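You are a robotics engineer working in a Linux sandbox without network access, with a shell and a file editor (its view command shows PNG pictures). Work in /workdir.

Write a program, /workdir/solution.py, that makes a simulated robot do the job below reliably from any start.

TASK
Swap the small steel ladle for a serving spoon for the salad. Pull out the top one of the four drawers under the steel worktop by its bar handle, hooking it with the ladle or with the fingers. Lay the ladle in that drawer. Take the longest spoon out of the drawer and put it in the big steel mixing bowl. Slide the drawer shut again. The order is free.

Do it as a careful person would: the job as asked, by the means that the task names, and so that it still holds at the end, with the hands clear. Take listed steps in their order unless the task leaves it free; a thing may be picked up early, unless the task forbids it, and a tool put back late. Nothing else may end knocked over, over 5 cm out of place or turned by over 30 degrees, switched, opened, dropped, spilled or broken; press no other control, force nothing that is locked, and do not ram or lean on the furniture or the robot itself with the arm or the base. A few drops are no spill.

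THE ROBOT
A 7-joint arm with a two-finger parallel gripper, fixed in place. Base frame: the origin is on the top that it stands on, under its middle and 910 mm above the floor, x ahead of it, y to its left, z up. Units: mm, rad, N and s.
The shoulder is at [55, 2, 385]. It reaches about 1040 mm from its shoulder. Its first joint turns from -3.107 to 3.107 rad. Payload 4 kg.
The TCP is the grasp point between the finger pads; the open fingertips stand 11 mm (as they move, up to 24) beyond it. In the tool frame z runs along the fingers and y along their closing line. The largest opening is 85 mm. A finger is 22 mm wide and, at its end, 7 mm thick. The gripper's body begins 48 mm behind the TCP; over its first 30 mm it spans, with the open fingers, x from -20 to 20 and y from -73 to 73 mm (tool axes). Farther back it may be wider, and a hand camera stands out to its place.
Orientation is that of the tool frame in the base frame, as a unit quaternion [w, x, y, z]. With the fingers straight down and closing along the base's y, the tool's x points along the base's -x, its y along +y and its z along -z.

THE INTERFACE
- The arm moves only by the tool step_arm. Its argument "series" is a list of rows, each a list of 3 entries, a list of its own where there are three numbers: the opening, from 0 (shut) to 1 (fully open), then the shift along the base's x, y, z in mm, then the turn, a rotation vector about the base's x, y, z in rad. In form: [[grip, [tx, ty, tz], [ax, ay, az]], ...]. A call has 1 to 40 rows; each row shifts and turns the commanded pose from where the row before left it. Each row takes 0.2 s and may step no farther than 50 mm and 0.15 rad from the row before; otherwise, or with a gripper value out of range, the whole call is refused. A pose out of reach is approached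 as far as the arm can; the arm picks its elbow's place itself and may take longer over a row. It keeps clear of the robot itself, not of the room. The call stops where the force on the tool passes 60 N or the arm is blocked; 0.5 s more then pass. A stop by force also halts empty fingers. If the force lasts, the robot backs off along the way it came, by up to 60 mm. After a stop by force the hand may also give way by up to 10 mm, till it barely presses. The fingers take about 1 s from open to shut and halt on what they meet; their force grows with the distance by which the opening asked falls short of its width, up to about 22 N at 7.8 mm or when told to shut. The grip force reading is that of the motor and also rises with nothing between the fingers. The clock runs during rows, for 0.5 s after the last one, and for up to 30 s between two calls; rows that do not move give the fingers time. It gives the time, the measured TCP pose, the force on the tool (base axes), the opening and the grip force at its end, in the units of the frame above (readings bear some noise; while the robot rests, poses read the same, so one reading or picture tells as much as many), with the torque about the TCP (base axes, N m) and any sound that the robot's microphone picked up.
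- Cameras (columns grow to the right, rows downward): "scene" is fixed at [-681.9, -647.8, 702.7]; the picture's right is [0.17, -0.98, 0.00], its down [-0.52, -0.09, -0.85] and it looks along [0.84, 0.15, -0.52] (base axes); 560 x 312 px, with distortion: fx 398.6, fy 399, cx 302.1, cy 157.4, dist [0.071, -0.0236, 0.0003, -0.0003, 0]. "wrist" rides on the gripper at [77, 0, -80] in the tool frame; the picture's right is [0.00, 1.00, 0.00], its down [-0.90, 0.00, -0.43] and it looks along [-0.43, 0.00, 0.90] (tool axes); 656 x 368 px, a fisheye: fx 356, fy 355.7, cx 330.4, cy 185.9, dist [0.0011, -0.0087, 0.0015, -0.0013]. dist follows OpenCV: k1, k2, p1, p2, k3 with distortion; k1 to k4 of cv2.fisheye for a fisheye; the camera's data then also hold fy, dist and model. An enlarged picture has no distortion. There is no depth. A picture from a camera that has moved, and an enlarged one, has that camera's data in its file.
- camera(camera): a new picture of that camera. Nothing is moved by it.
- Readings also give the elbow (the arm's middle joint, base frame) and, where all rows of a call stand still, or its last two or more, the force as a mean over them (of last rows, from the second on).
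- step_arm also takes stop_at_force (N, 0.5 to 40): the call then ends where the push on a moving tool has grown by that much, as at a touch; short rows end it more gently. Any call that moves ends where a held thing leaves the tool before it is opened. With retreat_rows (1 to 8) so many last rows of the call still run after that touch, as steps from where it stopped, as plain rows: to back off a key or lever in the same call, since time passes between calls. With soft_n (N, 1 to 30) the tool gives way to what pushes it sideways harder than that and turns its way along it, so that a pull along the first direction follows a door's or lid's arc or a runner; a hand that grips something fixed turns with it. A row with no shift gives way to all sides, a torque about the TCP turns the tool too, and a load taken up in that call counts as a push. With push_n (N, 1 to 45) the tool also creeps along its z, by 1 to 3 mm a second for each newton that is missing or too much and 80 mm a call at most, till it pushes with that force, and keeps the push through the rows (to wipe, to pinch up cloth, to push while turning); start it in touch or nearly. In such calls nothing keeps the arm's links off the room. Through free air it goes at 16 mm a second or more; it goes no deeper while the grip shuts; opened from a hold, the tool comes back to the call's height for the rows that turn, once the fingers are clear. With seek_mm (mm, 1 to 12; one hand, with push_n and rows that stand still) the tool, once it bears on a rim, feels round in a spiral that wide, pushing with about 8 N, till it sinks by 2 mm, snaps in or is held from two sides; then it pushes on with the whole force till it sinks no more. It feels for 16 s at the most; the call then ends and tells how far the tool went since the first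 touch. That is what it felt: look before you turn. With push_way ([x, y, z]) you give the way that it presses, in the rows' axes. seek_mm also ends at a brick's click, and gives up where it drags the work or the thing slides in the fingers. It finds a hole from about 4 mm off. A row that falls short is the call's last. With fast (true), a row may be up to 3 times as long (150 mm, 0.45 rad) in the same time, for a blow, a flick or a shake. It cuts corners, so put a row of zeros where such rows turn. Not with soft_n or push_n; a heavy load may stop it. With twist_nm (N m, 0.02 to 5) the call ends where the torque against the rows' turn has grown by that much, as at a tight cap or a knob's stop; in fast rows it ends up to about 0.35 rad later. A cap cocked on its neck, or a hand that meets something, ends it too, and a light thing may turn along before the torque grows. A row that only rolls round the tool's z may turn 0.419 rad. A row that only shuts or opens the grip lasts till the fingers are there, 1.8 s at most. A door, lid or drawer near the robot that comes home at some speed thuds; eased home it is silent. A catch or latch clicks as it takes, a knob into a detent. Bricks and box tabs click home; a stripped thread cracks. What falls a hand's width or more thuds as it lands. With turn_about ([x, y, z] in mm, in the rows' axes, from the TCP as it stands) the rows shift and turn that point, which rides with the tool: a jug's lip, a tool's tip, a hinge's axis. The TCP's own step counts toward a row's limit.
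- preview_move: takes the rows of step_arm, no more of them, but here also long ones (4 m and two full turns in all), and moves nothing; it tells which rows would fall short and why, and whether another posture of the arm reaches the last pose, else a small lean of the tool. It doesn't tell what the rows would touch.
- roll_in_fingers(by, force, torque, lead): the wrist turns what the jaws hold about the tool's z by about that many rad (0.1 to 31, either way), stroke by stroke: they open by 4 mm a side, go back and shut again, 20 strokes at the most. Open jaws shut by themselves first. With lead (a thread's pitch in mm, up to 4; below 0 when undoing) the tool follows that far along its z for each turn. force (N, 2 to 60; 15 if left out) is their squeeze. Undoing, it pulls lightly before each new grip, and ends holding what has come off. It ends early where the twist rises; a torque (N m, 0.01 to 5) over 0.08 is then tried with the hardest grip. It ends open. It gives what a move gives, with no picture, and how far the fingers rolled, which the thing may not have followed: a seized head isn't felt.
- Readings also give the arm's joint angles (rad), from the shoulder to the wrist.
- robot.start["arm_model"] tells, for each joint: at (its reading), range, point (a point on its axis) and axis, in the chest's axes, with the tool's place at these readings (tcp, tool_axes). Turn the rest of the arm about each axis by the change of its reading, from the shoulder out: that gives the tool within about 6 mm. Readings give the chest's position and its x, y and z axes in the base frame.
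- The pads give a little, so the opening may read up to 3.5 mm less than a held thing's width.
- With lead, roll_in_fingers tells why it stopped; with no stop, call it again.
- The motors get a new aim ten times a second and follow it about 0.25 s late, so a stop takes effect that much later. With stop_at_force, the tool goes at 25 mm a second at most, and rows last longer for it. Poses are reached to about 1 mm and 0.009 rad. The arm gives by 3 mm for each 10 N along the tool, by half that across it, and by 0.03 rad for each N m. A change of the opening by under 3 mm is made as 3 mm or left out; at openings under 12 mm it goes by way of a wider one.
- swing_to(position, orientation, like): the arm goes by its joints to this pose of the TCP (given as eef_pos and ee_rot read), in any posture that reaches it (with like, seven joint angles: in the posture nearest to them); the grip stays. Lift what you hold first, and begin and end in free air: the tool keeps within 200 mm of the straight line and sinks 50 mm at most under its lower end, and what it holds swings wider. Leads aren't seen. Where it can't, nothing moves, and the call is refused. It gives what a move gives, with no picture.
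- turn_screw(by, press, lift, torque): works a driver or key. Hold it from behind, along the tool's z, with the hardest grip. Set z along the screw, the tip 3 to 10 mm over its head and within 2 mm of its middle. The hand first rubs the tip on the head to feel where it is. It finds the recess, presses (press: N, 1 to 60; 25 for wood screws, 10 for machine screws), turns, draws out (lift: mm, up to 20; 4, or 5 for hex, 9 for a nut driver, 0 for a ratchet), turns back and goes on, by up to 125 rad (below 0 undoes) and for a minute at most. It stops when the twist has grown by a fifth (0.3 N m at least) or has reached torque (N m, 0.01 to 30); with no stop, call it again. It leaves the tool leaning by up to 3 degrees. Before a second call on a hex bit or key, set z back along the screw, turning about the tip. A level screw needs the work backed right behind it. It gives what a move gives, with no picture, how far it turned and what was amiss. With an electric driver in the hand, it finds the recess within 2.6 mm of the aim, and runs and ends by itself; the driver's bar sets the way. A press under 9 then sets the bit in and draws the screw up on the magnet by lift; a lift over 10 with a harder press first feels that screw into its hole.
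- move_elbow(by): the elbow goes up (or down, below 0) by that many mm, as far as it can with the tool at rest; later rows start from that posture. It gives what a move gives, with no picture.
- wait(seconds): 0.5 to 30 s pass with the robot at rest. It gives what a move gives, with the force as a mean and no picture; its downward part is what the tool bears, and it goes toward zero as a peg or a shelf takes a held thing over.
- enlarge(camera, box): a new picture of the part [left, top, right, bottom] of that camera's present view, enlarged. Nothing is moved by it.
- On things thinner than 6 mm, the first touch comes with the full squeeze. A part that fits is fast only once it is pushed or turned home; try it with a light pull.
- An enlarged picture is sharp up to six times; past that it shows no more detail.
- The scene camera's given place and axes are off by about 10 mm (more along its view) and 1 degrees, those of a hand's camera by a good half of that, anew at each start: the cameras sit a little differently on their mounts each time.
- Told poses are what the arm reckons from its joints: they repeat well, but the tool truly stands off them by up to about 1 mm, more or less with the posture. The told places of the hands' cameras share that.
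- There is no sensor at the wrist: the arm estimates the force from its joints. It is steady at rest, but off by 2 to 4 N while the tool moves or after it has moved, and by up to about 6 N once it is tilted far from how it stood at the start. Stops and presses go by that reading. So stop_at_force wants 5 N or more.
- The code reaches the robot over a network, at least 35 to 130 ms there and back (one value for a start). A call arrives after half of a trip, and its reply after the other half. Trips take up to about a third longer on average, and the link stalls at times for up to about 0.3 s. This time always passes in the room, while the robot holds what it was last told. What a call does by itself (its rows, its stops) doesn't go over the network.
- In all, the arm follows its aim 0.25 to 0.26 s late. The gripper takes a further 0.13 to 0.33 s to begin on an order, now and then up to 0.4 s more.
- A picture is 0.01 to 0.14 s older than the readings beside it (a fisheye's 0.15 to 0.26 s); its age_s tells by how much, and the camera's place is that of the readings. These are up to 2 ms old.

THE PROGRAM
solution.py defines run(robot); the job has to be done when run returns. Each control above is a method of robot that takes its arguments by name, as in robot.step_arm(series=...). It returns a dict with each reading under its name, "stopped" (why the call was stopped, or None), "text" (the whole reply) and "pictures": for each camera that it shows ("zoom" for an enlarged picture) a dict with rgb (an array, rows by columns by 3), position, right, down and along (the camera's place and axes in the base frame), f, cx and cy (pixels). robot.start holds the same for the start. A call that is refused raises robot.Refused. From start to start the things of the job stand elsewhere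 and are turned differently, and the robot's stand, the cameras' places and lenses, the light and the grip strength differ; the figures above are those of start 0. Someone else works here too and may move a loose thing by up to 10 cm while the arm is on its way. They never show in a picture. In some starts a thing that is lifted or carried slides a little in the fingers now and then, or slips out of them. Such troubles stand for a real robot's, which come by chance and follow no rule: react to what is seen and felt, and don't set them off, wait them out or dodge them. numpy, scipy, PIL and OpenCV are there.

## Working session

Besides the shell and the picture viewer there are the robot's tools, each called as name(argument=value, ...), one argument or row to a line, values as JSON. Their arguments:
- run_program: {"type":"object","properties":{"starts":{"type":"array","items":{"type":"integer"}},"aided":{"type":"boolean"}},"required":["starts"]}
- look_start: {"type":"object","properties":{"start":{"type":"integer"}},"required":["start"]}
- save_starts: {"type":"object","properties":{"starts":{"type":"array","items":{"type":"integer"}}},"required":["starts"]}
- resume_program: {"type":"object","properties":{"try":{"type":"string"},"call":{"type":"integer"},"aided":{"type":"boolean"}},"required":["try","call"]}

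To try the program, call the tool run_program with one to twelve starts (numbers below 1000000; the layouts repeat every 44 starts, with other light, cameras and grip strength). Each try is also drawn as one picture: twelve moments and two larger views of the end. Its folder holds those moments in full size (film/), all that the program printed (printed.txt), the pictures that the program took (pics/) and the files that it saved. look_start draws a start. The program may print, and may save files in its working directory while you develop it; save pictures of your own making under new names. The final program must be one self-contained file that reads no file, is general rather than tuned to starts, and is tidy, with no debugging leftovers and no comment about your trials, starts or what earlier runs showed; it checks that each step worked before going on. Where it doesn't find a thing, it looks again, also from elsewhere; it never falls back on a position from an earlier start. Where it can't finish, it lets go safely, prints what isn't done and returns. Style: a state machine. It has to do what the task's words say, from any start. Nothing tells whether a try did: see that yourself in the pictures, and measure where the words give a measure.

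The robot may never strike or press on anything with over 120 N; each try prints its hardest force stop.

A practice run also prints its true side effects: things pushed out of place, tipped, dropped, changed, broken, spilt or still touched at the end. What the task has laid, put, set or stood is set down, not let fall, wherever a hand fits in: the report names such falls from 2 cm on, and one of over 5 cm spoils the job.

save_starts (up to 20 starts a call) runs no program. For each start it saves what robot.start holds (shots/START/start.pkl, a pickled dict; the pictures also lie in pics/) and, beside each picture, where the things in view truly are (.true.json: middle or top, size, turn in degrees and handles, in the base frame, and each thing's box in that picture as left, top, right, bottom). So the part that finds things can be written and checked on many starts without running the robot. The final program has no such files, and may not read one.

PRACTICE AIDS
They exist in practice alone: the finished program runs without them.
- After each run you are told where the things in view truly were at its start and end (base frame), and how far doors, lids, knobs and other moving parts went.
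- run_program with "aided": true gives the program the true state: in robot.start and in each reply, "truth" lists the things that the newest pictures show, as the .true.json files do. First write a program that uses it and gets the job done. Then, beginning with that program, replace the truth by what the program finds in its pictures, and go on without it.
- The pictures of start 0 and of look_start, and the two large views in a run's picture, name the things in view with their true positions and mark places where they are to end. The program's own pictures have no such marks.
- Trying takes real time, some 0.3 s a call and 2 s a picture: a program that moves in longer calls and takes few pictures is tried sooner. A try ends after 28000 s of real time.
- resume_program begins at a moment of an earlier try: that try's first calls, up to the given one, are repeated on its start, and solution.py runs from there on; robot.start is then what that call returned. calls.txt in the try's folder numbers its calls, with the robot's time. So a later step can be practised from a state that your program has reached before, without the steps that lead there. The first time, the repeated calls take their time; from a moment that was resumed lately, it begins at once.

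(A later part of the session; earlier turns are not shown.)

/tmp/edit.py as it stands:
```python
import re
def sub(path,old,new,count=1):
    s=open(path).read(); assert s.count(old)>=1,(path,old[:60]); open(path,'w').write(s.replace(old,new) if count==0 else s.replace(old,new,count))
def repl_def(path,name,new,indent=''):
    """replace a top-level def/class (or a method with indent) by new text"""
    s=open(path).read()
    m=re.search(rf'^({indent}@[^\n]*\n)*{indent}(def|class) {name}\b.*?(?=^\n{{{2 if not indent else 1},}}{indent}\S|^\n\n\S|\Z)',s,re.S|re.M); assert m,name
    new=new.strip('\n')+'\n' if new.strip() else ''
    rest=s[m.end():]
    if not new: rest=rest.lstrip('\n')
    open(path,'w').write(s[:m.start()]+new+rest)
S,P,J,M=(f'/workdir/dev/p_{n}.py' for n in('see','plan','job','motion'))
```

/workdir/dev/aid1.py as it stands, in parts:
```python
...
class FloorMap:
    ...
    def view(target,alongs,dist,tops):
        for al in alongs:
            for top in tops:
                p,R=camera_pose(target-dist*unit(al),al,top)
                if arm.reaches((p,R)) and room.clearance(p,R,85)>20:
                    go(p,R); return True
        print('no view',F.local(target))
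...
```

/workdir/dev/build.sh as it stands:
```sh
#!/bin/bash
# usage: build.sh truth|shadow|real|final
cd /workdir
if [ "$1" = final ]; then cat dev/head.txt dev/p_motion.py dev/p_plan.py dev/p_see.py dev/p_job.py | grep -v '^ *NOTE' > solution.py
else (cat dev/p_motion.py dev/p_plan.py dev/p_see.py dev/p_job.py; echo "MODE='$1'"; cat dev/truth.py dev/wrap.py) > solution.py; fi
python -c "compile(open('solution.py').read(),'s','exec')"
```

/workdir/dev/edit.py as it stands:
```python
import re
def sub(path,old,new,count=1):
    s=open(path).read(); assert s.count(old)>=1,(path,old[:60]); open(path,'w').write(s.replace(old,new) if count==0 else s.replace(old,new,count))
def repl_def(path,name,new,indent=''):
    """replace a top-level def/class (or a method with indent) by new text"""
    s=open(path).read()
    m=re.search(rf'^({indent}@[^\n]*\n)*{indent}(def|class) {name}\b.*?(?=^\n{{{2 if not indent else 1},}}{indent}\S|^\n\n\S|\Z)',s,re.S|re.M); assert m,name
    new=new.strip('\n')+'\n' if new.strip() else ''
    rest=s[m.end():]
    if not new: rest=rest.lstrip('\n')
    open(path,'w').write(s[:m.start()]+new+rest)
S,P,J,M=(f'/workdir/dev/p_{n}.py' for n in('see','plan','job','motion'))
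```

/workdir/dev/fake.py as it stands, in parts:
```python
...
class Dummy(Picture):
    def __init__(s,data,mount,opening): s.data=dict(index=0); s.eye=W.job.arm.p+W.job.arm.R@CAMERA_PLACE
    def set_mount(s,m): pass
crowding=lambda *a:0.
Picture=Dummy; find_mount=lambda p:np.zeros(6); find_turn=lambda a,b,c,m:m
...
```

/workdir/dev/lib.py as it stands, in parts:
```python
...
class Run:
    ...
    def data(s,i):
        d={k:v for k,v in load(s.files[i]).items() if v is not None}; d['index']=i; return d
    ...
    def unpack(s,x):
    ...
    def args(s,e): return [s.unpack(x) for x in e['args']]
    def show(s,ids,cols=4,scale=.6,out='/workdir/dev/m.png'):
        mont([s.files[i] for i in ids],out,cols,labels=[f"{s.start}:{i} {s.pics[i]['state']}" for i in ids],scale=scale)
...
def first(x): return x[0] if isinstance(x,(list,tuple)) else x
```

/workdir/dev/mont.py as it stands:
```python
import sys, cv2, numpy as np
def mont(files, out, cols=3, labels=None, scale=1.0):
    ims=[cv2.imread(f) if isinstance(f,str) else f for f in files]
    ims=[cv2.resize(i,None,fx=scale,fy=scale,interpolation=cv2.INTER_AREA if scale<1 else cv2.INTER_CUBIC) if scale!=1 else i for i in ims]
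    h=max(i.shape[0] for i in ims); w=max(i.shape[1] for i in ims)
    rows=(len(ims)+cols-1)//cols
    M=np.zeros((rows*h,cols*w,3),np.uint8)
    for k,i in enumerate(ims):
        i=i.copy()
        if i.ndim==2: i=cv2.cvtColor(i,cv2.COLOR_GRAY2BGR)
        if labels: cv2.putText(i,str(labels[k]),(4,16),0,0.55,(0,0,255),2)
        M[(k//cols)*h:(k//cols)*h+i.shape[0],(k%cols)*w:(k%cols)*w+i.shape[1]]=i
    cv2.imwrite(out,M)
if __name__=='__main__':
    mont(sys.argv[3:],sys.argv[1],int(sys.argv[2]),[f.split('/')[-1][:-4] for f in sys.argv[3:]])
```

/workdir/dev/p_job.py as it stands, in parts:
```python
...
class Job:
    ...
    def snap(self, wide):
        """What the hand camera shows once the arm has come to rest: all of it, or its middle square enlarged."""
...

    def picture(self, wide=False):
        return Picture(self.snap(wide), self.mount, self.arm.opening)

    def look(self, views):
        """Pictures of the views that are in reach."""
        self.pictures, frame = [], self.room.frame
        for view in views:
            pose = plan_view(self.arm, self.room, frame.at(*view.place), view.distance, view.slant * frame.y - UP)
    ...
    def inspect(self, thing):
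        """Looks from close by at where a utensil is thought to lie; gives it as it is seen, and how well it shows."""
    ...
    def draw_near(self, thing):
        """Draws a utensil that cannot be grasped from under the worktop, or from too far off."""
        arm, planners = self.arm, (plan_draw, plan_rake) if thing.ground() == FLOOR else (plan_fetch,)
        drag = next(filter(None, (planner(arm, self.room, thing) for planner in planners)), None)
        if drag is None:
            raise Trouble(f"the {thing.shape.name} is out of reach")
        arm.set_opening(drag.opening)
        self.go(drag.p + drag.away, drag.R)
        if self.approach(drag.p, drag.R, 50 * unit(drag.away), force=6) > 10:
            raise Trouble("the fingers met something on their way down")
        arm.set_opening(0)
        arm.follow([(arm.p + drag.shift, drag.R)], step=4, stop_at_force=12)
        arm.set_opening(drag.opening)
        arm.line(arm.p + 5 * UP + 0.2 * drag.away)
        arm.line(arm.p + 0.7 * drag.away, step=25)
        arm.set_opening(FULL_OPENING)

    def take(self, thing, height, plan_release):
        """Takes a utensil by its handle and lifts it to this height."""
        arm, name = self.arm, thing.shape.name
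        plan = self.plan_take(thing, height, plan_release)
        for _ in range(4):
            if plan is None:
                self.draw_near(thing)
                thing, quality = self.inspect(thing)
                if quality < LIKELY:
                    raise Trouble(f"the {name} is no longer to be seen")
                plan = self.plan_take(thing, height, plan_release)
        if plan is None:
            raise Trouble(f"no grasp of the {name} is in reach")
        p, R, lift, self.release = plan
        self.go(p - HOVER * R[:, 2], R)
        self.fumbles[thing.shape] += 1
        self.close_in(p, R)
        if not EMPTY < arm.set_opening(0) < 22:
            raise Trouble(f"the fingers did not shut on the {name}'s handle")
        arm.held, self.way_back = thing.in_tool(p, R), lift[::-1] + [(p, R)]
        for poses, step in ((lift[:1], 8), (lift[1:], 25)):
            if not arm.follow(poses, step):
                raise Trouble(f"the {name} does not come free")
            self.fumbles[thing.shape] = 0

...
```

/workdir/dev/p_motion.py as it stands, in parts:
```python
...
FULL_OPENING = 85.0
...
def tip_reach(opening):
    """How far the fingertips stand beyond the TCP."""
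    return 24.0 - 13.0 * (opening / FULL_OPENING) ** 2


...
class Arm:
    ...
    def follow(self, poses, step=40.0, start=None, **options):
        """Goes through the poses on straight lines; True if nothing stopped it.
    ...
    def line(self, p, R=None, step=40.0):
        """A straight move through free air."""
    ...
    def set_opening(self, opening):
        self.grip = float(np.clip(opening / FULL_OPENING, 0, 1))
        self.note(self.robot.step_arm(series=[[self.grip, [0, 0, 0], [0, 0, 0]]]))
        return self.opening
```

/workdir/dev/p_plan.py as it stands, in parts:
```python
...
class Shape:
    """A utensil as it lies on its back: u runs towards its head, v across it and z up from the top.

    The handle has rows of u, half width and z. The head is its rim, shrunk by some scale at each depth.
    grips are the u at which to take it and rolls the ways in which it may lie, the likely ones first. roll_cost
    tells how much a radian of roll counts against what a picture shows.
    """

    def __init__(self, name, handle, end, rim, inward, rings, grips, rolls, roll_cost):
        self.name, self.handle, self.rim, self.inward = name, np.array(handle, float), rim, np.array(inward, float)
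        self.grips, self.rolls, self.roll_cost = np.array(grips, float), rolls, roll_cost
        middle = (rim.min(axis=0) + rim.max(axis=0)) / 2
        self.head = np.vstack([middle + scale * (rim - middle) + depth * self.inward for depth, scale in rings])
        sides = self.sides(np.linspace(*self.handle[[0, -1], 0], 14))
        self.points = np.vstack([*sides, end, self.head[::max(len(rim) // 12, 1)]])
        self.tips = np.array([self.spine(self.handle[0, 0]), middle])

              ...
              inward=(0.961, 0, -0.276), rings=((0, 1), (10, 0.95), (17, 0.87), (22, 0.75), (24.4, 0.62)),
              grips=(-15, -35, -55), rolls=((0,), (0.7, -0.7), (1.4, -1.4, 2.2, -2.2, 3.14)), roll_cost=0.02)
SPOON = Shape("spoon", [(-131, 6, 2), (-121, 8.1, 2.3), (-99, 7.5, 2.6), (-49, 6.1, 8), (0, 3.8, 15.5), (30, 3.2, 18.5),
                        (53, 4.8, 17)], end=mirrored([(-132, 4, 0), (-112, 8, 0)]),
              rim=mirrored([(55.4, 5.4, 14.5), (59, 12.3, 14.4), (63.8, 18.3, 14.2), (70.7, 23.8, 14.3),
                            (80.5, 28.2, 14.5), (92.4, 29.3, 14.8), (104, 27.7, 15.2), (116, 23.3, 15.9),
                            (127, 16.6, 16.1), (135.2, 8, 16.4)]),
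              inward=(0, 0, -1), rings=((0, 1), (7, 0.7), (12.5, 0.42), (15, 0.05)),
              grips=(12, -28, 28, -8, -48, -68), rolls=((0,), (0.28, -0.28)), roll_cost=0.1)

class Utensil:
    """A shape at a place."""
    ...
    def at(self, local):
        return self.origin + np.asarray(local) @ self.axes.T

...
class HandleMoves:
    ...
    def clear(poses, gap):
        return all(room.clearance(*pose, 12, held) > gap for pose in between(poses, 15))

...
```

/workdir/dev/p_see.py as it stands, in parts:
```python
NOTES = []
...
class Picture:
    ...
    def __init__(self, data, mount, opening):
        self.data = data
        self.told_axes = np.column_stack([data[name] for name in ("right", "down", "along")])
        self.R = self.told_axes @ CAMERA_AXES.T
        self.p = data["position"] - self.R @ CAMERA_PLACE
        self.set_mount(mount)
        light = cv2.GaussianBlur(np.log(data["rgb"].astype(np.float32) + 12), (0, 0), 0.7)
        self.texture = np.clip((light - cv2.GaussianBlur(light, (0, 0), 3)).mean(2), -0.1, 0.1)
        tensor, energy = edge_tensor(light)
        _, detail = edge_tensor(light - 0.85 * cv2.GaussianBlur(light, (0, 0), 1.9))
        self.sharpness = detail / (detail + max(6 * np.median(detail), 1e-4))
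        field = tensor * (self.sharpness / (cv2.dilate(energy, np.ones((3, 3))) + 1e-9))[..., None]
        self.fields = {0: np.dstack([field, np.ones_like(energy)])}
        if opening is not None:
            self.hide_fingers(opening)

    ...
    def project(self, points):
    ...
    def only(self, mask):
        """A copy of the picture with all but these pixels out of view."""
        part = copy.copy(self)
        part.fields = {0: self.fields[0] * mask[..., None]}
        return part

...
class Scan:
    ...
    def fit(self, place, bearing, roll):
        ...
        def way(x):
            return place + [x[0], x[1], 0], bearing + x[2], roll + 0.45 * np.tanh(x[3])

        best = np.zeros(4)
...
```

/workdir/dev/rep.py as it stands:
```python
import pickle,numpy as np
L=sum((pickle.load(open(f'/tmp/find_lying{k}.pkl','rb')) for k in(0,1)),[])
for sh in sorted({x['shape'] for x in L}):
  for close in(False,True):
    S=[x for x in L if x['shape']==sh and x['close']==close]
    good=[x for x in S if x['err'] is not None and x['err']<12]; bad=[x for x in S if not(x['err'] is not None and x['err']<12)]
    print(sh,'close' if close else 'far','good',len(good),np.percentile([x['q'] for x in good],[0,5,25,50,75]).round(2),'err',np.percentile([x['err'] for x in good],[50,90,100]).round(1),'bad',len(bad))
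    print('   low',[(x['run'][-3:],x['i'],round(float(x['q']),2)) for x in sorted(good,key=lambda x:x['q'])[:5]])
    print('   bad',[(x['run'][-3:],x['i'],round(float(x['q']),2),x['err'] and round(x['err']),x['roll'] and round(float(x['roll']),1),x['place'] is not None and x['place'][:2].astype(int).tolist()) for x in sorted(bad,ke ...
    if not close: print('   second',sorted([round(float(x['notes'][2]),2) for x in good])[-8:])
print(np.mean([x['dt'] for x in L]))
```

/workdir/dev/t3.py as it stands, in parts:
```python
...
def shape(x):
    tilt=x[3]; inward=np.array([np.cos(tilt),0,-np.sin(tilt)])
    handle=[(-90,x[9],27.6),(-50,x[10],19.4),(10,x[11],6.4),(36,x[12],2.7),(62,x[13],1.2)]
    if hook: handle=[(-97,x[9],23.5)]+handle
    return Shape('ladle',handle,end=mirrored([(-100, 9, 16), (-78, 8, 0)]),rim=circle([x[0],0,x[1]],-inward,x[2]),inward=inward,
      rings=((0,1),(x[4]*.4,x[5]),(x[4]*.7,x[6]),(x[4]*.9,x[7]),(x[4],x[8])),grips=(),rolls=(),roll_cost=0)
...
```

View /workdir/dev/m.png

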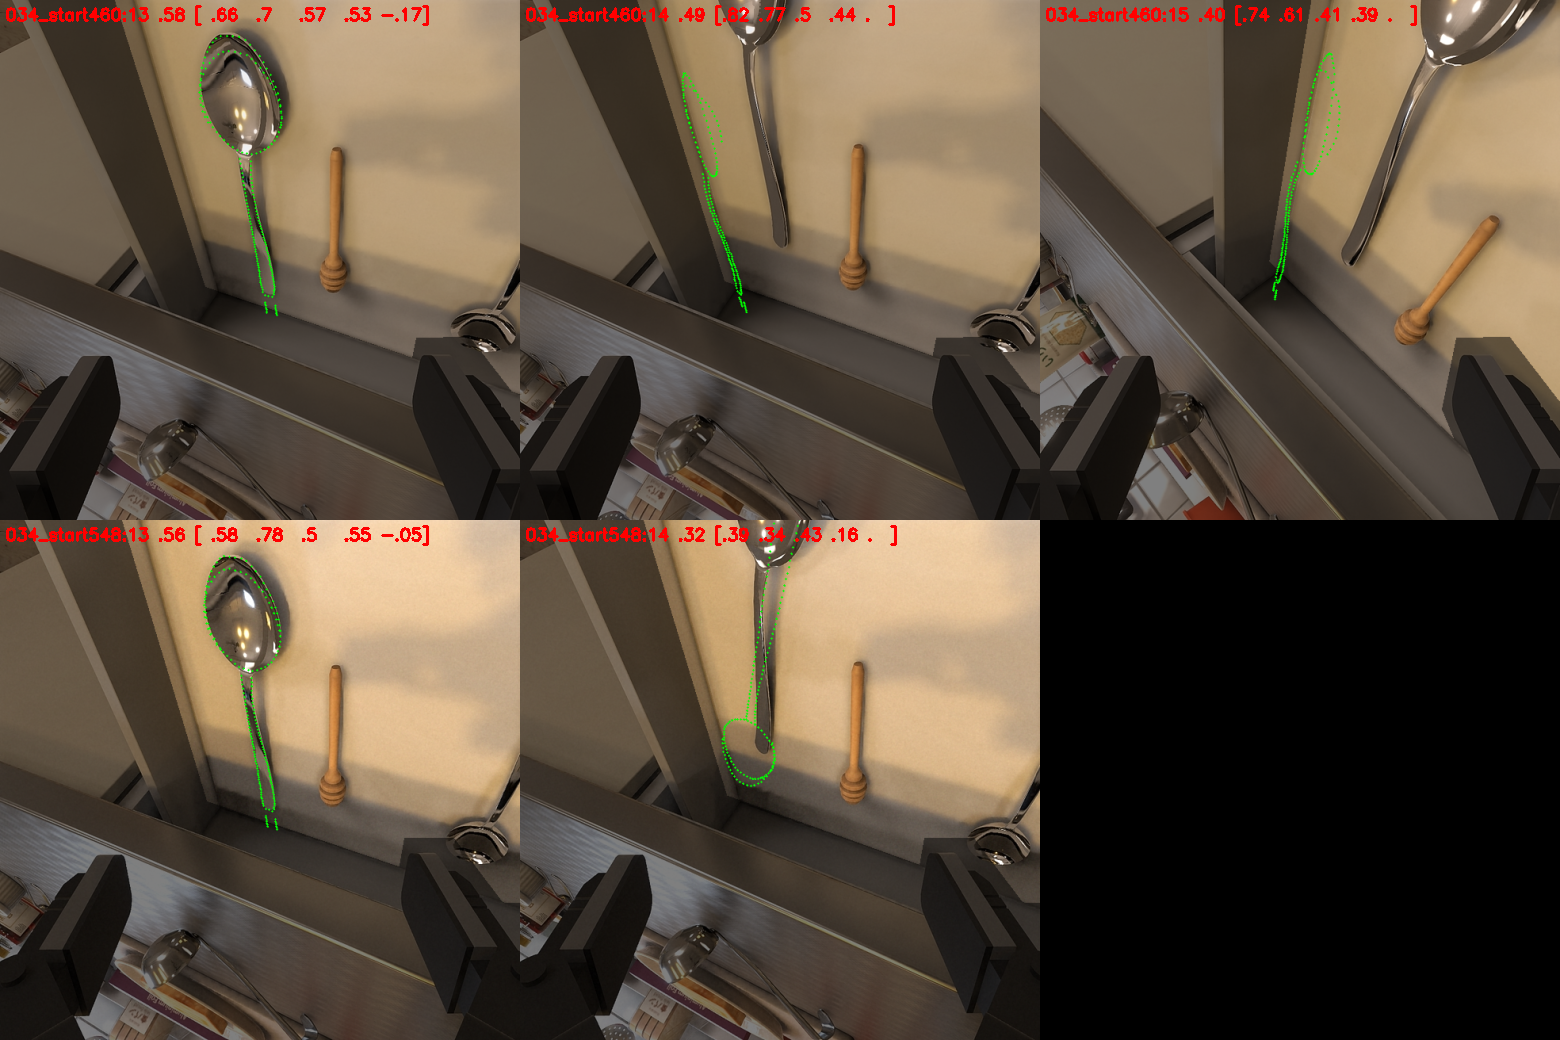

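```bash
cd /workdir; export OMP_NUM_THREADS=1; cp dev/p_see.py dev/p_see_v6.py; cat dev/evl.py; echo ----; cat dev/ev2.sh; echo ---; cat > /tmp/a.py <<'E'
exec(open('/workdir/dev/lib.py').read())
R=Run('034_start504')
ids=[]
for i,e in enumerate(R.finds):
    if 12<=i<=20:
        a=e['args'][0] if e['name']!='find_lying' else e['args'][1]
        p=[a[1]] if a[0]=='pic' else [x[1] for x in a[1]]
        print(i,e['name'],e['state'],p,np.round(e['notes'],2).tolist() if e['name']!='find_lying' else e['notes']); ids+=p if e['state']=='put_spoon' else []
R.show(sorted(set(ids)),cols=3,scale=.8)
E
python /tmp/a.py
```

```text
"""evl.py name part nparts globs: rerun a finder on recorded calls"""
exec(open('/workdir/dev/lib.py').read())
name,k,n=sys.argv[1],int(sys.argv[2]),int(sys.argv[3]); out=[]
for d in sorted(sum((glob.glob('/workdir/runs/'+g) for g in sys.argv[4:]),[]))[k::n]:
    R=Run(os.path.basename(d)); seen={}
    for i,e in enumerate(R.finds):
        if e['name']!=name or 'T' not in e: continue
        R.mount=e['mount']
        if name=='find_lying':
            t=e['T'].get({'ladle':'sauce ladle','spoon':'serving spoon'}[e['args'][0][1]])
            key=(e['args'][0][1],len(e['args']),e['args'][3][1],len(e['args'][1][1]),t and tuple(np.round(np.array(t['centre'])/10)))
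        else: key=e['state']
        seen[key]=seen.get(key,0)+1
        if seen[key]>(2 if name!='find_lying' or R.start in(107,109,120,132,181,177) else 1) or (name=='find_lying' and os.environ.get('ONLY',key[0])!=key[0]): continue
        A=R.args(e); NOTES.clear(); t0=time.time(); g=globals()[name](*A); dt=time.time()-t0; tr=R.unpack(e['true'])
        if name=='find_lying':
            tr=first(tr); err=None if tr is None or g[0] is None else float(np.abs(g[0].ends()-tr.ends()).max())
            rec=dict(shape=A[0].name,close=len(A)>4,z=A[3],err=err,q=g[1],roll=g[0] and g[0].rest()[2],troll=tr and tr.rest()[2],old=e['notes'][-1] if e.get('notes') else None,place=g[0] and R.F.local(g[0].origin).round())
        elif name=='find_bowl': rec=dict(err=g and float(np.linalg.norm((g.top+g.foot)[:2]/2-e['T']['steel mixing bowl']['centre'][:2])),tilt=e['T']['steel mixing bowl']['tilt'],n=len(A[0]))
        else: rec=dict(got=g is not None and g is not False,true=tr is not None and tr is not False)
        out.append(dict(rec,run=R.name,i=i,notes=NOTES[-1] if NOTES else None,dt=dt))
pickle.dump(out,open(f'/tmp/{name}{k}.pkl','wb'))
----
#!/bin/bash
# ev2.sh only globs...
export OMP_NUM_THREADS=1; o=$1; shift; [ "$o" != all ] && export ONLY=$o
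python /workdir/dev/evl.py find_lying 0 2 "$@" & python /workdir/dev/evl.py find_lying 1 2 "$@"; wait; python /workdir/dev/rep.py
---
12 find_lying take_spoon [13, 14] [[9, 0.57, 0.34]]
13 find_lying take_spoon [15] [[4, 0.58, 0.0]]
14 bowl_shows put_spoon [16] [0.28999999165534973]
15 find_bowl put_spoon [17] [[0.35, 0.74]]
16 find_bowl put_spoon [18, 19] [[0.43, 0.04]]
17 find_bowl put_spoon [20] [[0.75, 0.44]]
18 find_in_bowl put_spoon [20] [0.54]
19 FloorMap take_ladle [21, 22] []
20 find_lying take_ladle [23] [[9, 0.62, 0.0]]
```

View /workdir/dev/m.png

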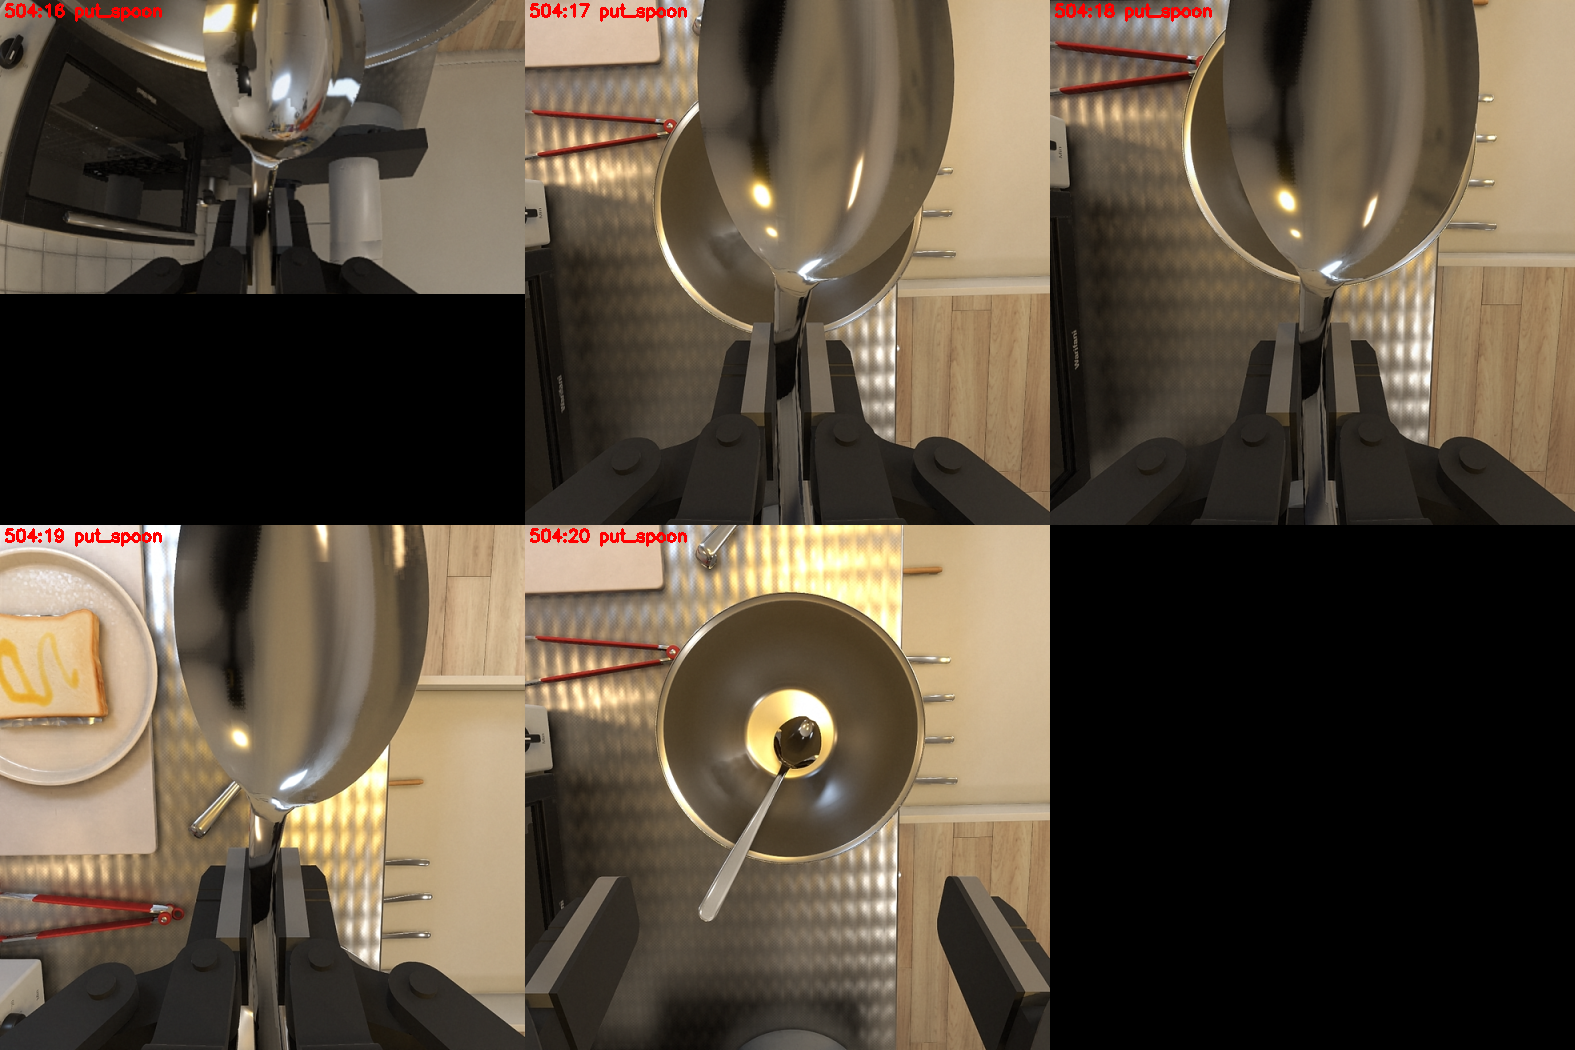

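```bash
cd /workdir; export OMP_NUM_THREADS=1; cat > /tmp/e.py <<'E'
exec(open('/workdir/dev/edit.py').read())
repl_def(S,'hide_fingers','''
    def hide(self, points):
        """Takes the hull of these points, given in tool axes, out of view."""
        covered, corners = np.zeros(self.sharpness.shape, np.uint8), self.project(self.p + points @ self.R.T)
        cv2.fillConvexPoly(covered, cv2.convexHull(np.int32(np.clip(np.column_stack(corners), -1e4, 1e4))), 1)
        self.fields = self.only(covered == 0).fields

    def hide_fingers(self, opening):
        half, tip = opening / 2, tip_reach(opening)
        for side, box in itertools.product((1, -1), (((-13, 13), (half - 1.5, half + 13), (tip - 40, tip + 1)),
                                                     ((-20, 20), (half - 8, half + 32), (tip - 64, tip - 34)))):
            self.hide(np.array(list(itertools.product(*box))) * [1, side, 1])
''','    ')
repl_def(J,'picture','''
    def picture(self, wide=False):
        picture, held = Picture(self.snap(wide), self.mount, self.arm.opening), self.arm.held
        if held is not None:
            picture.hide(held.at(held.shape.head))
        return picture
''','    ')
sub(J,'''        """Draws a utensil that cannot be grasped from under the worktop, or from too far off."""''','''        """Draws a utensil that cannot be taken from under the worktop, or from too far off; gives where it should be."""''')
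sub(J,'''        arm.line(arm.p + 0.7 * drag.away, step=25)
        arm.set_opening(FULL_OPENING)
''','''        arm.line(arm.p + 0.7 * drag.away, step=25)
        arm.set_opening(FULL_OPENING)
        return Utensil(thing.shape, thing.origin + drawn * [1, 1, 0], thing.axes)
''')
sub(J,'''        arm.follow([(arm.p + drag.shift, drag.R)], step=4, stop_at_force=12)
''','''        arm.follow([(arm.p + drag.shift, drag.R)], step=4, stop_at_force=12)
        drawn = arm.p - drag.p
''')
sub(J,'''                self.draw_near(thing)
                thing, quality = self.inspect(thing)
''','''                thing, quality = self.inspect(self.draw_near(thing))
''')
sub(J,'''        """Draws a utensil that cannot be taken from under the worktop, or from too far off; gives where it should be."""''','''        """Draws a utensil from under the worktop, or from too far off, and gives about where it is then."""''')
sub(P,'''    grips are the u at which to take it and rolls the ways in which it may lie, the likely ones first. roll_cost
    tells how much a radian of roll counts against what a picture shows.
    """

    def __init__(self, name, handle, end, rim, inward, rings, grips, rolls, roll_cost):''','''    grips are the u at which to take it and rolls the ways in which it may lie, the likely ones first. It rolls by
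    most_roll at the most, and each radian of roll counts by roll_cost against what a picture shows.
    """

    def __init__(self, name, handle, end, rim, inward, rings, grips, rolls, most_roll, roll_cost):''')
sub(P,'''self.grips, self.rolls, self.roll_cost = np.array(grips, float), rolls, roll_cost''','''self.grips, self.rolls, self.most_roll, self.roll_cost = np.array(grips, float), rolls, most_roll, roll_cost''')
sub(P,'''rolls=((0,), (0.7, -0.7), (1.4, -1.4, 2.2, -2.2, 3.14)), roll_cost=0.02)''','''rolls=((0,), (0.7, -0.7), (1.4, -1.4, 2.2, -2.2, 3.14)),
              most_roll=np.inf, roll_cost=0.02)''')
sub(P,'''rolls=((0,), (0.28, -0.28)), roll_cost=0.1)''','''rolls=((0,), (0.28, -0.28)), most_roll=0.38, roll_cost=0.1)''')
sub(S,'''            return place + [x[0], x[1], 0], bearing + x[2], roll + 0.45 * np.tanh(x[3])
''','''            rolled = np.clip(roll + 0.45 * np.tanh(x[3]), -self.shape.most_roll, self.shape.most_roll)
            return place + [x[0], x[1], 0], bearing + x[2], rolled
''')
sub('/workdir/dev/fake.py','''    def set_mount(s,m): pass''','''    def set_mount(s,m): pass
    def hide(s,m): pass''')
E
python /tmp/e.py; cat dev/truth.py; sed -n 70,140p dev/wrap.py; cat dev/rep.py
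```

```text
def true_thing(shape,t):
    """best guess of the 6-dof pose from a truth entry"""
    yaw,tilt=np.radians(t['yaw']),np.radians(t['tilt']); c=np.array([0,0,29.7 if shape is LADLE else 10.7]); opts=[]
    ground=FLOOR if t['centre'][2]<-80 else 0.
    for s in(1,-1):
        th=Utensil.lying(shape,np.array([0,0,ground]),yaw,s*tilt); th.origin=th.origin+(np.array(t['centre'])-th.at(c))*[1,1,0]
        h=t.get('handles'); opts.append((np.linalg.norm((th.at([-38,0,19])-h[0])[:2]) if h and shape is LADLE else 0,th))
    th=min(opts,key=lambda o:o[0])[1]
    return th if abs(th.at(c)[2]-t['centre'][2])<12 else None
        if MODE=='truth': return true
        if W.T:
            d=_differ(got,true)
            if d>LIMIT[name]:
                print('?',W.state,name,len(W.finds)-1,'none' if got is None else round(d),np.round(e['notes'][-1],2) if e['notes'] else '')
        return got
    globals()[name]=f
for _n in TRUE: _wrap(_n)
class Spy:
    def __init__(s,robot):
        s._r=robot; s.start=robot.start; s.Refused=robot.Refused; s._f=open('spy.txt','w'); s._n=0
        W.T={t['name']:t for t in robot.start.get('truth',[])}
    def __getattr__(s,name):
        fn=getattr(s._r,name)
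        def call(**kw):
            s._n+=1
            a={k:v for k,v in kw.items() if k!='series'}
            if 'series' in kw: a['n']=len(kw['series']); a['d']=np.round(np.sum([r[1] for r in kw['series']],0)).tolist(); a['g']=round(kw['series'][-1][0],2)
            a={k:(np.round(v,2).tolist() if isinstance(v,list) else v) for k,v in a.items()}
            try: o=fn(**kw)
            except Exception as e:
                s._f.write(f'{s._n} {W.state} {name} {a} REFUSED {e}\n'); s._f.flush(); raise
            W.T.update({t['name']:t for t in o.get('truth',[])})
            for d in (o.get('pictures') or {}).values():
                d['index']=len(W.pics); W.pics.append(dict(state=W.state,opening=W.job.arm.opening,call=s._n,held=_pack(W.job.arm.held),T=dict(W.T),caller=[_sys._getframe(i).f_code.co_name for i in range(2,5)]))
            extra=[l for l in o['text'].split('\n') if l.split(':')[0] not in('clock','eef_pos','ee_rot','ft_force','ft_torque','opening','finger_force','joint angles','elbow','chest position','chest axes',"joints allow a turn about the tool's z of")]
            if 'eef_pos' in o: s._f.write(f"{s._n} {W.state} {name} {a} -> t{o['clock']} {o['eef_pos']} F{o['ft_force']} o{o['opening']} q{np.round(o['joint angles'],2).tolist()} {extra}\n")
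            else: s._f.write(f'{s._n} {W.state} {name} {a} pic {len(W.pics)-1}\n')
            s._f.flush(); return o
        return call
def _tag(name):
    m=getattr(Job,name)
    def f(self):
        W.state=name; return m(self)
    setattr(Job,name,f)
for _s in State:
    if _s is not State.DONE: _tag(_s.name.lower())
def run(robot):
    try:
        W.job=Job(Spy(robot)); W.job.run()
    except Exception as e:
        import traceback; print('CRASH',repr(e),[f'{f.name}:{f.lineno}' for f in traceback.extract_tb(e.__traceback__)][-5:])
    _pickle.dump(dict(finds=W.finds,pics=W.pics),open('finds.pkl','wb'))
import pickle,numpy as np
L=sum((pickle.load(open(f'/tmp/find_lying{k}.pkl','rb')) for k in(0,1)),[])
for sh in sorted({x['shape'] for x in L}):
  for close in(False,True):
    S=[x for x in L if x['shape']==sh and x['close']==close]
    good=[x for x in S if x['err'] is not None and x['err']<12]; bad=[x for x in S if not(x['err'] is not None and x['err']<12)]
    print(sh,'close' if close else 'far','good',len(good),np.percentile([x['q'] for x in good],[0,5,25,50,75]).round(2),'err',np.percentile([x['err'] for x in good],[50,90,100]).round(1),'bad',len(bad))
    print('   low',[(x['run'][-3:],x['i'],round(float(x['q']),2)) for x in sorted(good,key=lambda x:x['q'])[:5]])
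    print('   bad',[(x['run'][-3:],x['i'],round(float(x['q']),2),x['err'] and round(x['err']),x['roll'] and round(float(x['roll']),1),x['place'] is not None and x['place'][:2].astype(int).tolist()) for x in sorted(bad,key=lambda x:-x['q'])[:9]])
    if not close: print('   second',sorted([round(float(x['notes'][2]),2) for x in good])[-8:])
print(np.mean([x['dt'] for x in L]))
```

```bash
cd /workdir; export OMP_NUM_THREADS=1; timeout 570 dev/ev2.sh spoon '030_*' '033_*' '034_*'
```

```text
spoon far good 35 [0.42 0.53 0.61 0.66 0.7 ] err [2.3 4.7 8.8] bad 0
   low [('441', 12, 0.42), ('477', 12, 0.5), ('460', 12, 0.54), ('460', 12, 0.54), ('504', 12, 0.57)]
   bad []
   second [0.33, 0.33, 0.34, 0.34, 0.37, 0.37, 0.39, 0.39]
spoon close good 35 [0.44 0.5  0.57 0.63 0.7 ] err [ 3.1  5.4 10.8] bad 2
   low [('477', 13, 0.44), ('460', 14, 0.5), ('326', 13, 0.51), ('463', 13, 0.51), ('334', 25, 0.52)]
   bad [('460', 14, 0.38, 112, -0.4, [232, 24]), ('548', 14, 0.32, 221, 0.1, [188, -55])]
3.105857398774889
```

```bash
cd /workdir; export OMP_NUM_THREADS=1; cat > /tmp/a.py <<'E'
exec(open('/workdir/dev/lib.py').read())
out=[]
for d in sorted(sum((glob.glob('/workdir/runs/'+g) for g in('02[5-9]_*','03*')),[])):
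    try: R=Run(os.path.basename(d))
    except Exception: continue
    for i,e in enumerate(R.finds):
        if e['state']!='put_spoon' or e['name'] not in('bowl_shows','find_bowl') or 'T' not in e: continue
        R.mount=e['mount']; A=R.args(e); pics=A[0] if isinstance(A[0],list) else [A[0]]
        H=[R.unpack(R.pics[p.data['index']].get('held',('val',None))) for p in pics]
        if H[0] is None: continue
        q=[]
        for k in(0,1):
            if k:
                for p,h in zip(pics,H): p.hide(h.at(SPOON.head))
            NOTES.clear(); g=globals()[e['name']](*A); q.append(round(float(np.ravel(NOTES[-1])[0]),2))
        tr=R.unpack(e['true'])
        out.append((e['name'],R.name,i,q,tr if e['name']=='bowl_shows' else g and round(float(np.linalg.norm((g.top+g.foot)[:2]/2-e['T']['steel mixing bowl']['centre'][:2])))))
B=[o for o in out if o[0]=='bowl_shows']
for t in(True,False):
    q=np.array([o[3] for o in B if o[4]==t]); print(t,len(q)); 
    if len(q): print(np.percentile(q,[0,5,25,50,100],axis=0).T.round(2))
print(sorted([o[1:] for o in B if o[4]],key=lambda o:o[2][1])[:6]); print([o[1:] for o in B if not o[4]]); print([o[1:] for o in out if o[0]=='find_bowl'])
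E
timeout 570 python /tmp/a.py
```

```text
True 121
[[0.   0.46 0.57 0.66 0.93]
 [0.   0.48 0.58 0.66 0.93]]
False 0
[('032_start334', 19, [0.0, 0.0], True), ('033_start461', 15, [0.29, 0.29], True), ('026_start225', 17, [0.4, 0.4], True), ('033_start451', 14, [0.4, 0.4], True), ('026_start187', 14, [0.46, 0.46], True), ('027_start313', 16, [0.47, 0.47], True)]
[]
[('033_start461', 16, [0.37, 0.58], 3), ('034_start504', 15, [0.35, 0.48], 1), ('034_start504', 16, [0.43, 0.5], 0)]
```

```bash
cd /workdir; export OMP_NUM_THREADS=1; dev/build.sh final; awk 'length>120' solution.py; python -m pyflakes solution.py 2>&1 | head; timeout 500 python dev/fake.py "[20,5,2]"; dev/build.sh shadow
```

```text
python3.13: No module named pyflakes
20 ['Done.'] [] 990 8
5 ['Done.'] [('drag', [-135.0, 18.0, -124.0], [0.0, 0.6, -0.8], [0.4, -0.7, -0.6]), ('drag', [-87.0, 10.0, -123.0], [-0.0, 0.6, -0.8], [0.5, -0.7, -0.5])] 1157 24
2 ['Done.'] [] 1085 8
```

run_program(
  starts=[460,548,484,485,489,513],
  aided=true,
)

```text
start 460: the program ran to its end; ended at 347 s after 155 calls; force stops 0; side effects: none; picture: runs/035_start460/film.png
truly, at the start (base frame, mm): top drawer middle [650.0, 77.0, -131.0], slid to 0.0 (shut 0.0, open 475.0); sauce ladle middle [792.0, 22.0, 30.0], turned -41.0 degrees; steel mixing bowl middle [520.0, -10.0, 63.0], turned 0.0 degrees; toaster oven door middle [301.0, 287.0, 143.0], turned to -0.0 degrees (shut 0.0, open 88.0)
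truly, at the end (base frame, mm): top drawer middle [650.0, 77.0, -131.0], slid to -0.0 (shut 0.0, open 475.0); serving spoon middle [436.0, 18.0, 95.0], turned -22.0 degrees; steel mixing bowl middle [520.0, -10.0, 63.0], turned 0.0 degrees; toaster oven temperature dial middle [522.0, 273.0, 192.0], turned to 0.0 degrees (shut 0.0, open 270.0); toaster oven timer dial middle [522.0, 273.0, 94.0], turned to 0.0 degrees (shut 0.0, open 270.0); toaster oven door middle [301.0, 287.0, 143.0], turned to -0.0 degrees (shut 0.0, open 88.0)
truly, parts that move: top drawer slides from 0 (shut) to 475 (open) mm: 0 at the start, 0 to 404.1 on the way, -0 at the end; toaster oven door turns from 0 (shut) to 88 (open) degrees: -0 at the start, -0 to -0 on the way, -0 at the end; toaster oven temperature dial turns from 0 (shut) to 270 (open) degrees: 0 at the start, 0 to 0 on the way, 0 at the end; toaster oven timer dial turns from 0 (shut) to 270 (open) degrees: 0 at the start, 0 to 0 on the way, 0 at the end; second drawer slides from 0 (shut) to 475 (open) mm: 0 at the start, 0 to 0 on the way, 0 at the end; third drawer slides from 0 (shut) to 475 (open) mm: 0 at the start, 0 to 0 on the way, 0 at the end
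Done.

start 548: the program ran to its end; ended at 389 s after 169 calls; force stops 0; side effects: none; picture: runs/035_start548/film.png
truly, at the start (base frame, mm): top drawer middle [650.0, 77.0, -131.0], slid to 0.0 (shut 0.0, open 475.0); sauce ladle middle [792.0, 22.0, 30.0], turned -41.0 degrees; steel mixing bowl middle [520.0, -10.0, 63.0], turned 0.0 degrees; toaster oven door middle [301.0, 287.0, 143.0], turned to -0.0 degrees (shut 0.0, open 88.0)
truly, at the end (base frame, mm): top drawer middle [650.0, 77.0, -131.0], slid to -0.0 (shut 0.0, open 475.0); serving spoon middle [515.0, -65.0, 83.0], turned 80.0 degrees; steel mixing bowl middle [520.0, -10.0, 63.0], turned 0.0 degrees; toaster oven temperature dial middle [522.0, 273.0, 192.0], turned to 0.0 degrees (shut 0.0, open 270.0); toaster oven timer dial middle [522.0, 273.0, 94.0], turned to 0.0 degrees (shut 0.0, open 270.0); toaster oven door middle [301.0, 287.0, 143.0], turned to -0.0 degrees (shut 0.0, open 88.0)
truly, parts that move: top drawer slides from 0 (shut) to 475 (open) mm: 0 at the start, 0 to 402.6 on the way, -0 at the end; toaster oven door turns from 0 (shut) to 88 (open) degrees: -0 at the start, -0 to -0 on the way, -0 at the end; toaster oven temperature dial turns from 0 (shut) to 270 (open) degrees: 0 at the start, 0 to 0 on the way, 0 at the end; toaster oven timer dial turns from 0 (shut) to 270 (open) degrees: 0 at the start, 0 to 0 on the way, 0 at the end; second drawer slides from 0 (shut) to 475 (open) mm: 0 at the start, 0 to 0 on the way, 0 at the end; third drawer slides from 0 (shut) to 475 (open) mm: 0 at the start, 0 to 0 on the way, 0 at the end
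Done.

start 484: the program ran to its end; ended at 377 s after 161 calls; force stops 0; side effects: none; picture: runs/035_start484/film.png
truly, at the start (base frame, mm): top drawer middle [549.0, -370.0, -131.0], slid to 0.0 (shut 0.0, open 475.0); sauce ladle middle [613.0, -463.0, 30.0], turned 138.0 degrees; steel mixing bowl middle [254.0, -158.0, 63.0], turned 144.0 degrees
truly, at the end (base frame, mm): top drawer middle [549.0, -370.0, -131.0], slid to -0.0 (shut 0.0, open 475.0); serving spoon middle [196.0, -163.0, 84.0], turned 2.0 degrees; steel mixing bowl middle [254.0, -158.0, 63.0], turned 144.0 degrees; toaster oven door middle [451.0, 25.0, 143.0], turned to -0.0 degrees (shut 0.0, open 88.0); toaster oven temperature dial middle [597.0, -140.0, 192.0], turned to 0.0 degrees (shut 0.0, open 270.0)
truly, parts that move: top drawer slides from 0 (shut) to 475 (open) mm: 0 at the start, 0 to 400.4 on the way, -0 at the end; toaster oven temperature dial turns from 0 (shut) to 270 (open) degrees: 0 at the start, 0 to 0 on the way, 0 at the end; toaster oven door turns from 0 (shut) to 88 (open) degrees: -0 at the start, -0 to -0 on the way, -0 at the end; toaster oven timer dial turns from 0 (shut) to 270 (open) degrees: 0 at the start, 0 to 0 on the way, 0 at the end; second drawer slides from 0 (shut) to 475 (open) mm: 0 at the start, 0 to 0 on the way, 0 at the end; third drawer slides from 0 (shut) to 475 (open) mm: 0 at the start, 0 to 0 on the way, 0 at the end; induction hob heat dial turns from 210 (shut) to 0 (open) degrees: 210 at the start, 210 to 210 on the way, 210 at the end
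Done.

start 485: the program ran to its end; ended at 370 s after 170 calls; force stops 0; side effects: none; picture: runs/035_start485/film.png
truly, at the start (base frame, mm): top drawer middle [370.0, 549.0, -131.0], slid to 0.0 (shut 0.0, open 475.0); sauce ladle middle [617.0, 583.0, 30.0], turned 173.0 degrees; steel mixing bowl middle [280.0, 279.0, 63.0], turned -136.0 degrees
truly, at the end (base frame, mm): top drawer middle [370.0, 549.0, -131.0], slid to 0.0 (shut 0.0, open 475.0); serving spoon middle [234.0, 319.0, 84.0], turned -34.0 degrees; steel mixing bowl middle [280.0, 279.0, 63.0], turned -136.0 degrees; toaster oven temperature dial middle [141.0, 597.0, 192.0], turned to 0.0 degrees (shut 0.0, open 270.0); toaster oven door middle [-25.0, 451.0, 143.0], turned to -0.0 degrees (shut 0.0, open 88.0)
truly, parts that move: top drawer slides from 0 (shut) to 475 (open) mm: 0 at the start, 0 to 468 on the way, 0 at the end; toaster oven temperature dial turns from 0 (shut) to 270 (open) degrees: 0 at the start, 0 to 0 on the way, 0 at the end; toaster oven door turns from 0 (shut) to 88 (open) degrees: -0 at the start, -0 to -0 on the way, -0 at the end; toaster oven timer dial turns from 0 (shut) to 270 (open) degrees: 0 at the start, 0 to 0 on the way, 0 at the end; second drawer slides from 0 (shut) to 475 (open) mm: 0 at the start, 0 to 0 on the way, 0 at the end; third drawer slides from 0 (shut) to 475 (open) mm: 0 at the start, 0 to 0 on the way, 0 at the end
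Done.

start 489: the program ran to its end; ended at 507 s after 222 calls; force stops 0; side effects: none; picture: runs/035_start489/film.png
truly, at the start (base frame, mm): top drawer middle [700.0, 127.0, -131.0], slid to 0.0 (shut 0.0, open 475.0); sauce ladle middle [788.0, -6.0, 30.0], turned 108.0 degrees; steel mixing bowl middle [425.0, 31.0, 63.0], turned -157.0 degrees
truly, at the end (base frame, mm): top drawer middle [700.0, 127.0, -131.0], slid to 0.0 (shut 0.0, open 475.0); serving spoon middle [403.0, 87.0, 84.0], turned -71.0 degrees; steel mixing bowl middle [425.0, 31.0, 63.0], turned -157.0 degrees; toaster oven door middle [351.0, 337.0, 143.0], turned to -0.0 degrees (shut 0.0, open 88.0); toaster oven temperature dial middle [572.0, 323.0, 192.0], turned to 0.0 degrees (shut 0.0, open 270.0)
truly, parts that move: top drawer slides from 0 (shut) to 475 (open) mm: 0 at the start, 0 to 414.4 on the way, 0 at the end; toaster oven temperature dial turns from 0 (shut) to 270 (open) degrees: 0 at the start, 0 to 0 on the way, 0 at the end; toaster oven door turns from 0 (shut) to 88 (open) degrees: -0 at the start, -0 to -0 on the way, -0 at the end; toaster oven timer dial turns from 0 (shut) to 270 (open) degrees: 0 at the start, 0 to 0 on the way, 0 at the end; second drawer slides from 0 (shut) to 475 (open) mm: 0 at the start, 0 to 0 on the way, 0 at the end; third drawer slides from 0 (shut) to 475 (open) mm: 0 at the start, 0 to 0 on the way, 0 at the end; induction hob heat dial turns from 210 (shut) to 0 (open) degrees: 210 at the start, 210 to 210 on the way, 210 at the end
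TAKE_SPOON: the spoon has left the fingers
TAKE_LADLE: the ladle has left the fingers
Done.

start 513: the program ran to its end; ended at 370 s after 168 calls; force stops 0; side effects: none; picture: runs/035_start513/film.png
truly, at the start (base frame, mm): top drawer middle [650.0, 127.0, -131.0], slid to 0.0 (shut 0.0, open 475.0); sauce ladle middle [965.0, 9.0, 30.0], turned -140.0 degrees; steel mixing bowl middle [520.0, 40.0, 63.0], turned 0.0 degrees; toaster oven temperature dial middle [522.0, 323.0, 192.0], turned to 0.0 degrees (shut 0.0, open 270.0); toaster oven door middle [301.0, 337.0, 143.0], turned to -0.0 degrees (shut 0.0, open 88.0); toaster oven timer dial middle [522.0, 323.0, 94.0], turned to 0.0 degrees (shut 0.0, open 270.0); tongs middle [600.0, 301.0, 15.0], turned 91.0 degrees; toaster oven middle [340.0, 497.0, 130.0], turned 0.0 degrees
truly, at the end (base frame, mm): top drawer middle [650.0, 127.0, -131.0], slid to 0.0 (shut 0.0, open 475.0); serving spoon middle [578.0, 40.0, 84.0], turned 172.0 degrees; steel mixing bowl middle [520.0, 40.0, 63.0], turned 0.0 degrees; toaster oven temperature dial middle [522.0, 323.0, 192.0], turned to 0.0 degrees (shut 0.0, open 270.0)
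truly, parts that move: top drawer slides from 0 (shut) to 475 (open) mm: 0 at the start, 0 to 458 on the way, 0 at the end; toaster oven temperature dial turns from 0 (shut) to 270 (open) degrees: 0 at the start, 0 to 0 on the way, 0 at the end; toaster oven door turns from 0 (shut) to 88 (open) degrees: -0 at the start, -0 to -0 on the way, -0 at the end; toaster oven timer dial turns from 0 (shut) to 270 (open) degrees: 0 at the start, 0 to 0 on the way, 0 at the end; second drawer slides from 0 (shut) to 475 (open) mm: 0 at the start, 0 to 0 on the way, 0 at the end; third drawer slides from 0 (shut) to 475 (open) mm: 0 at the start, 0 to 0 on the way, 0 at the end
Done.
```

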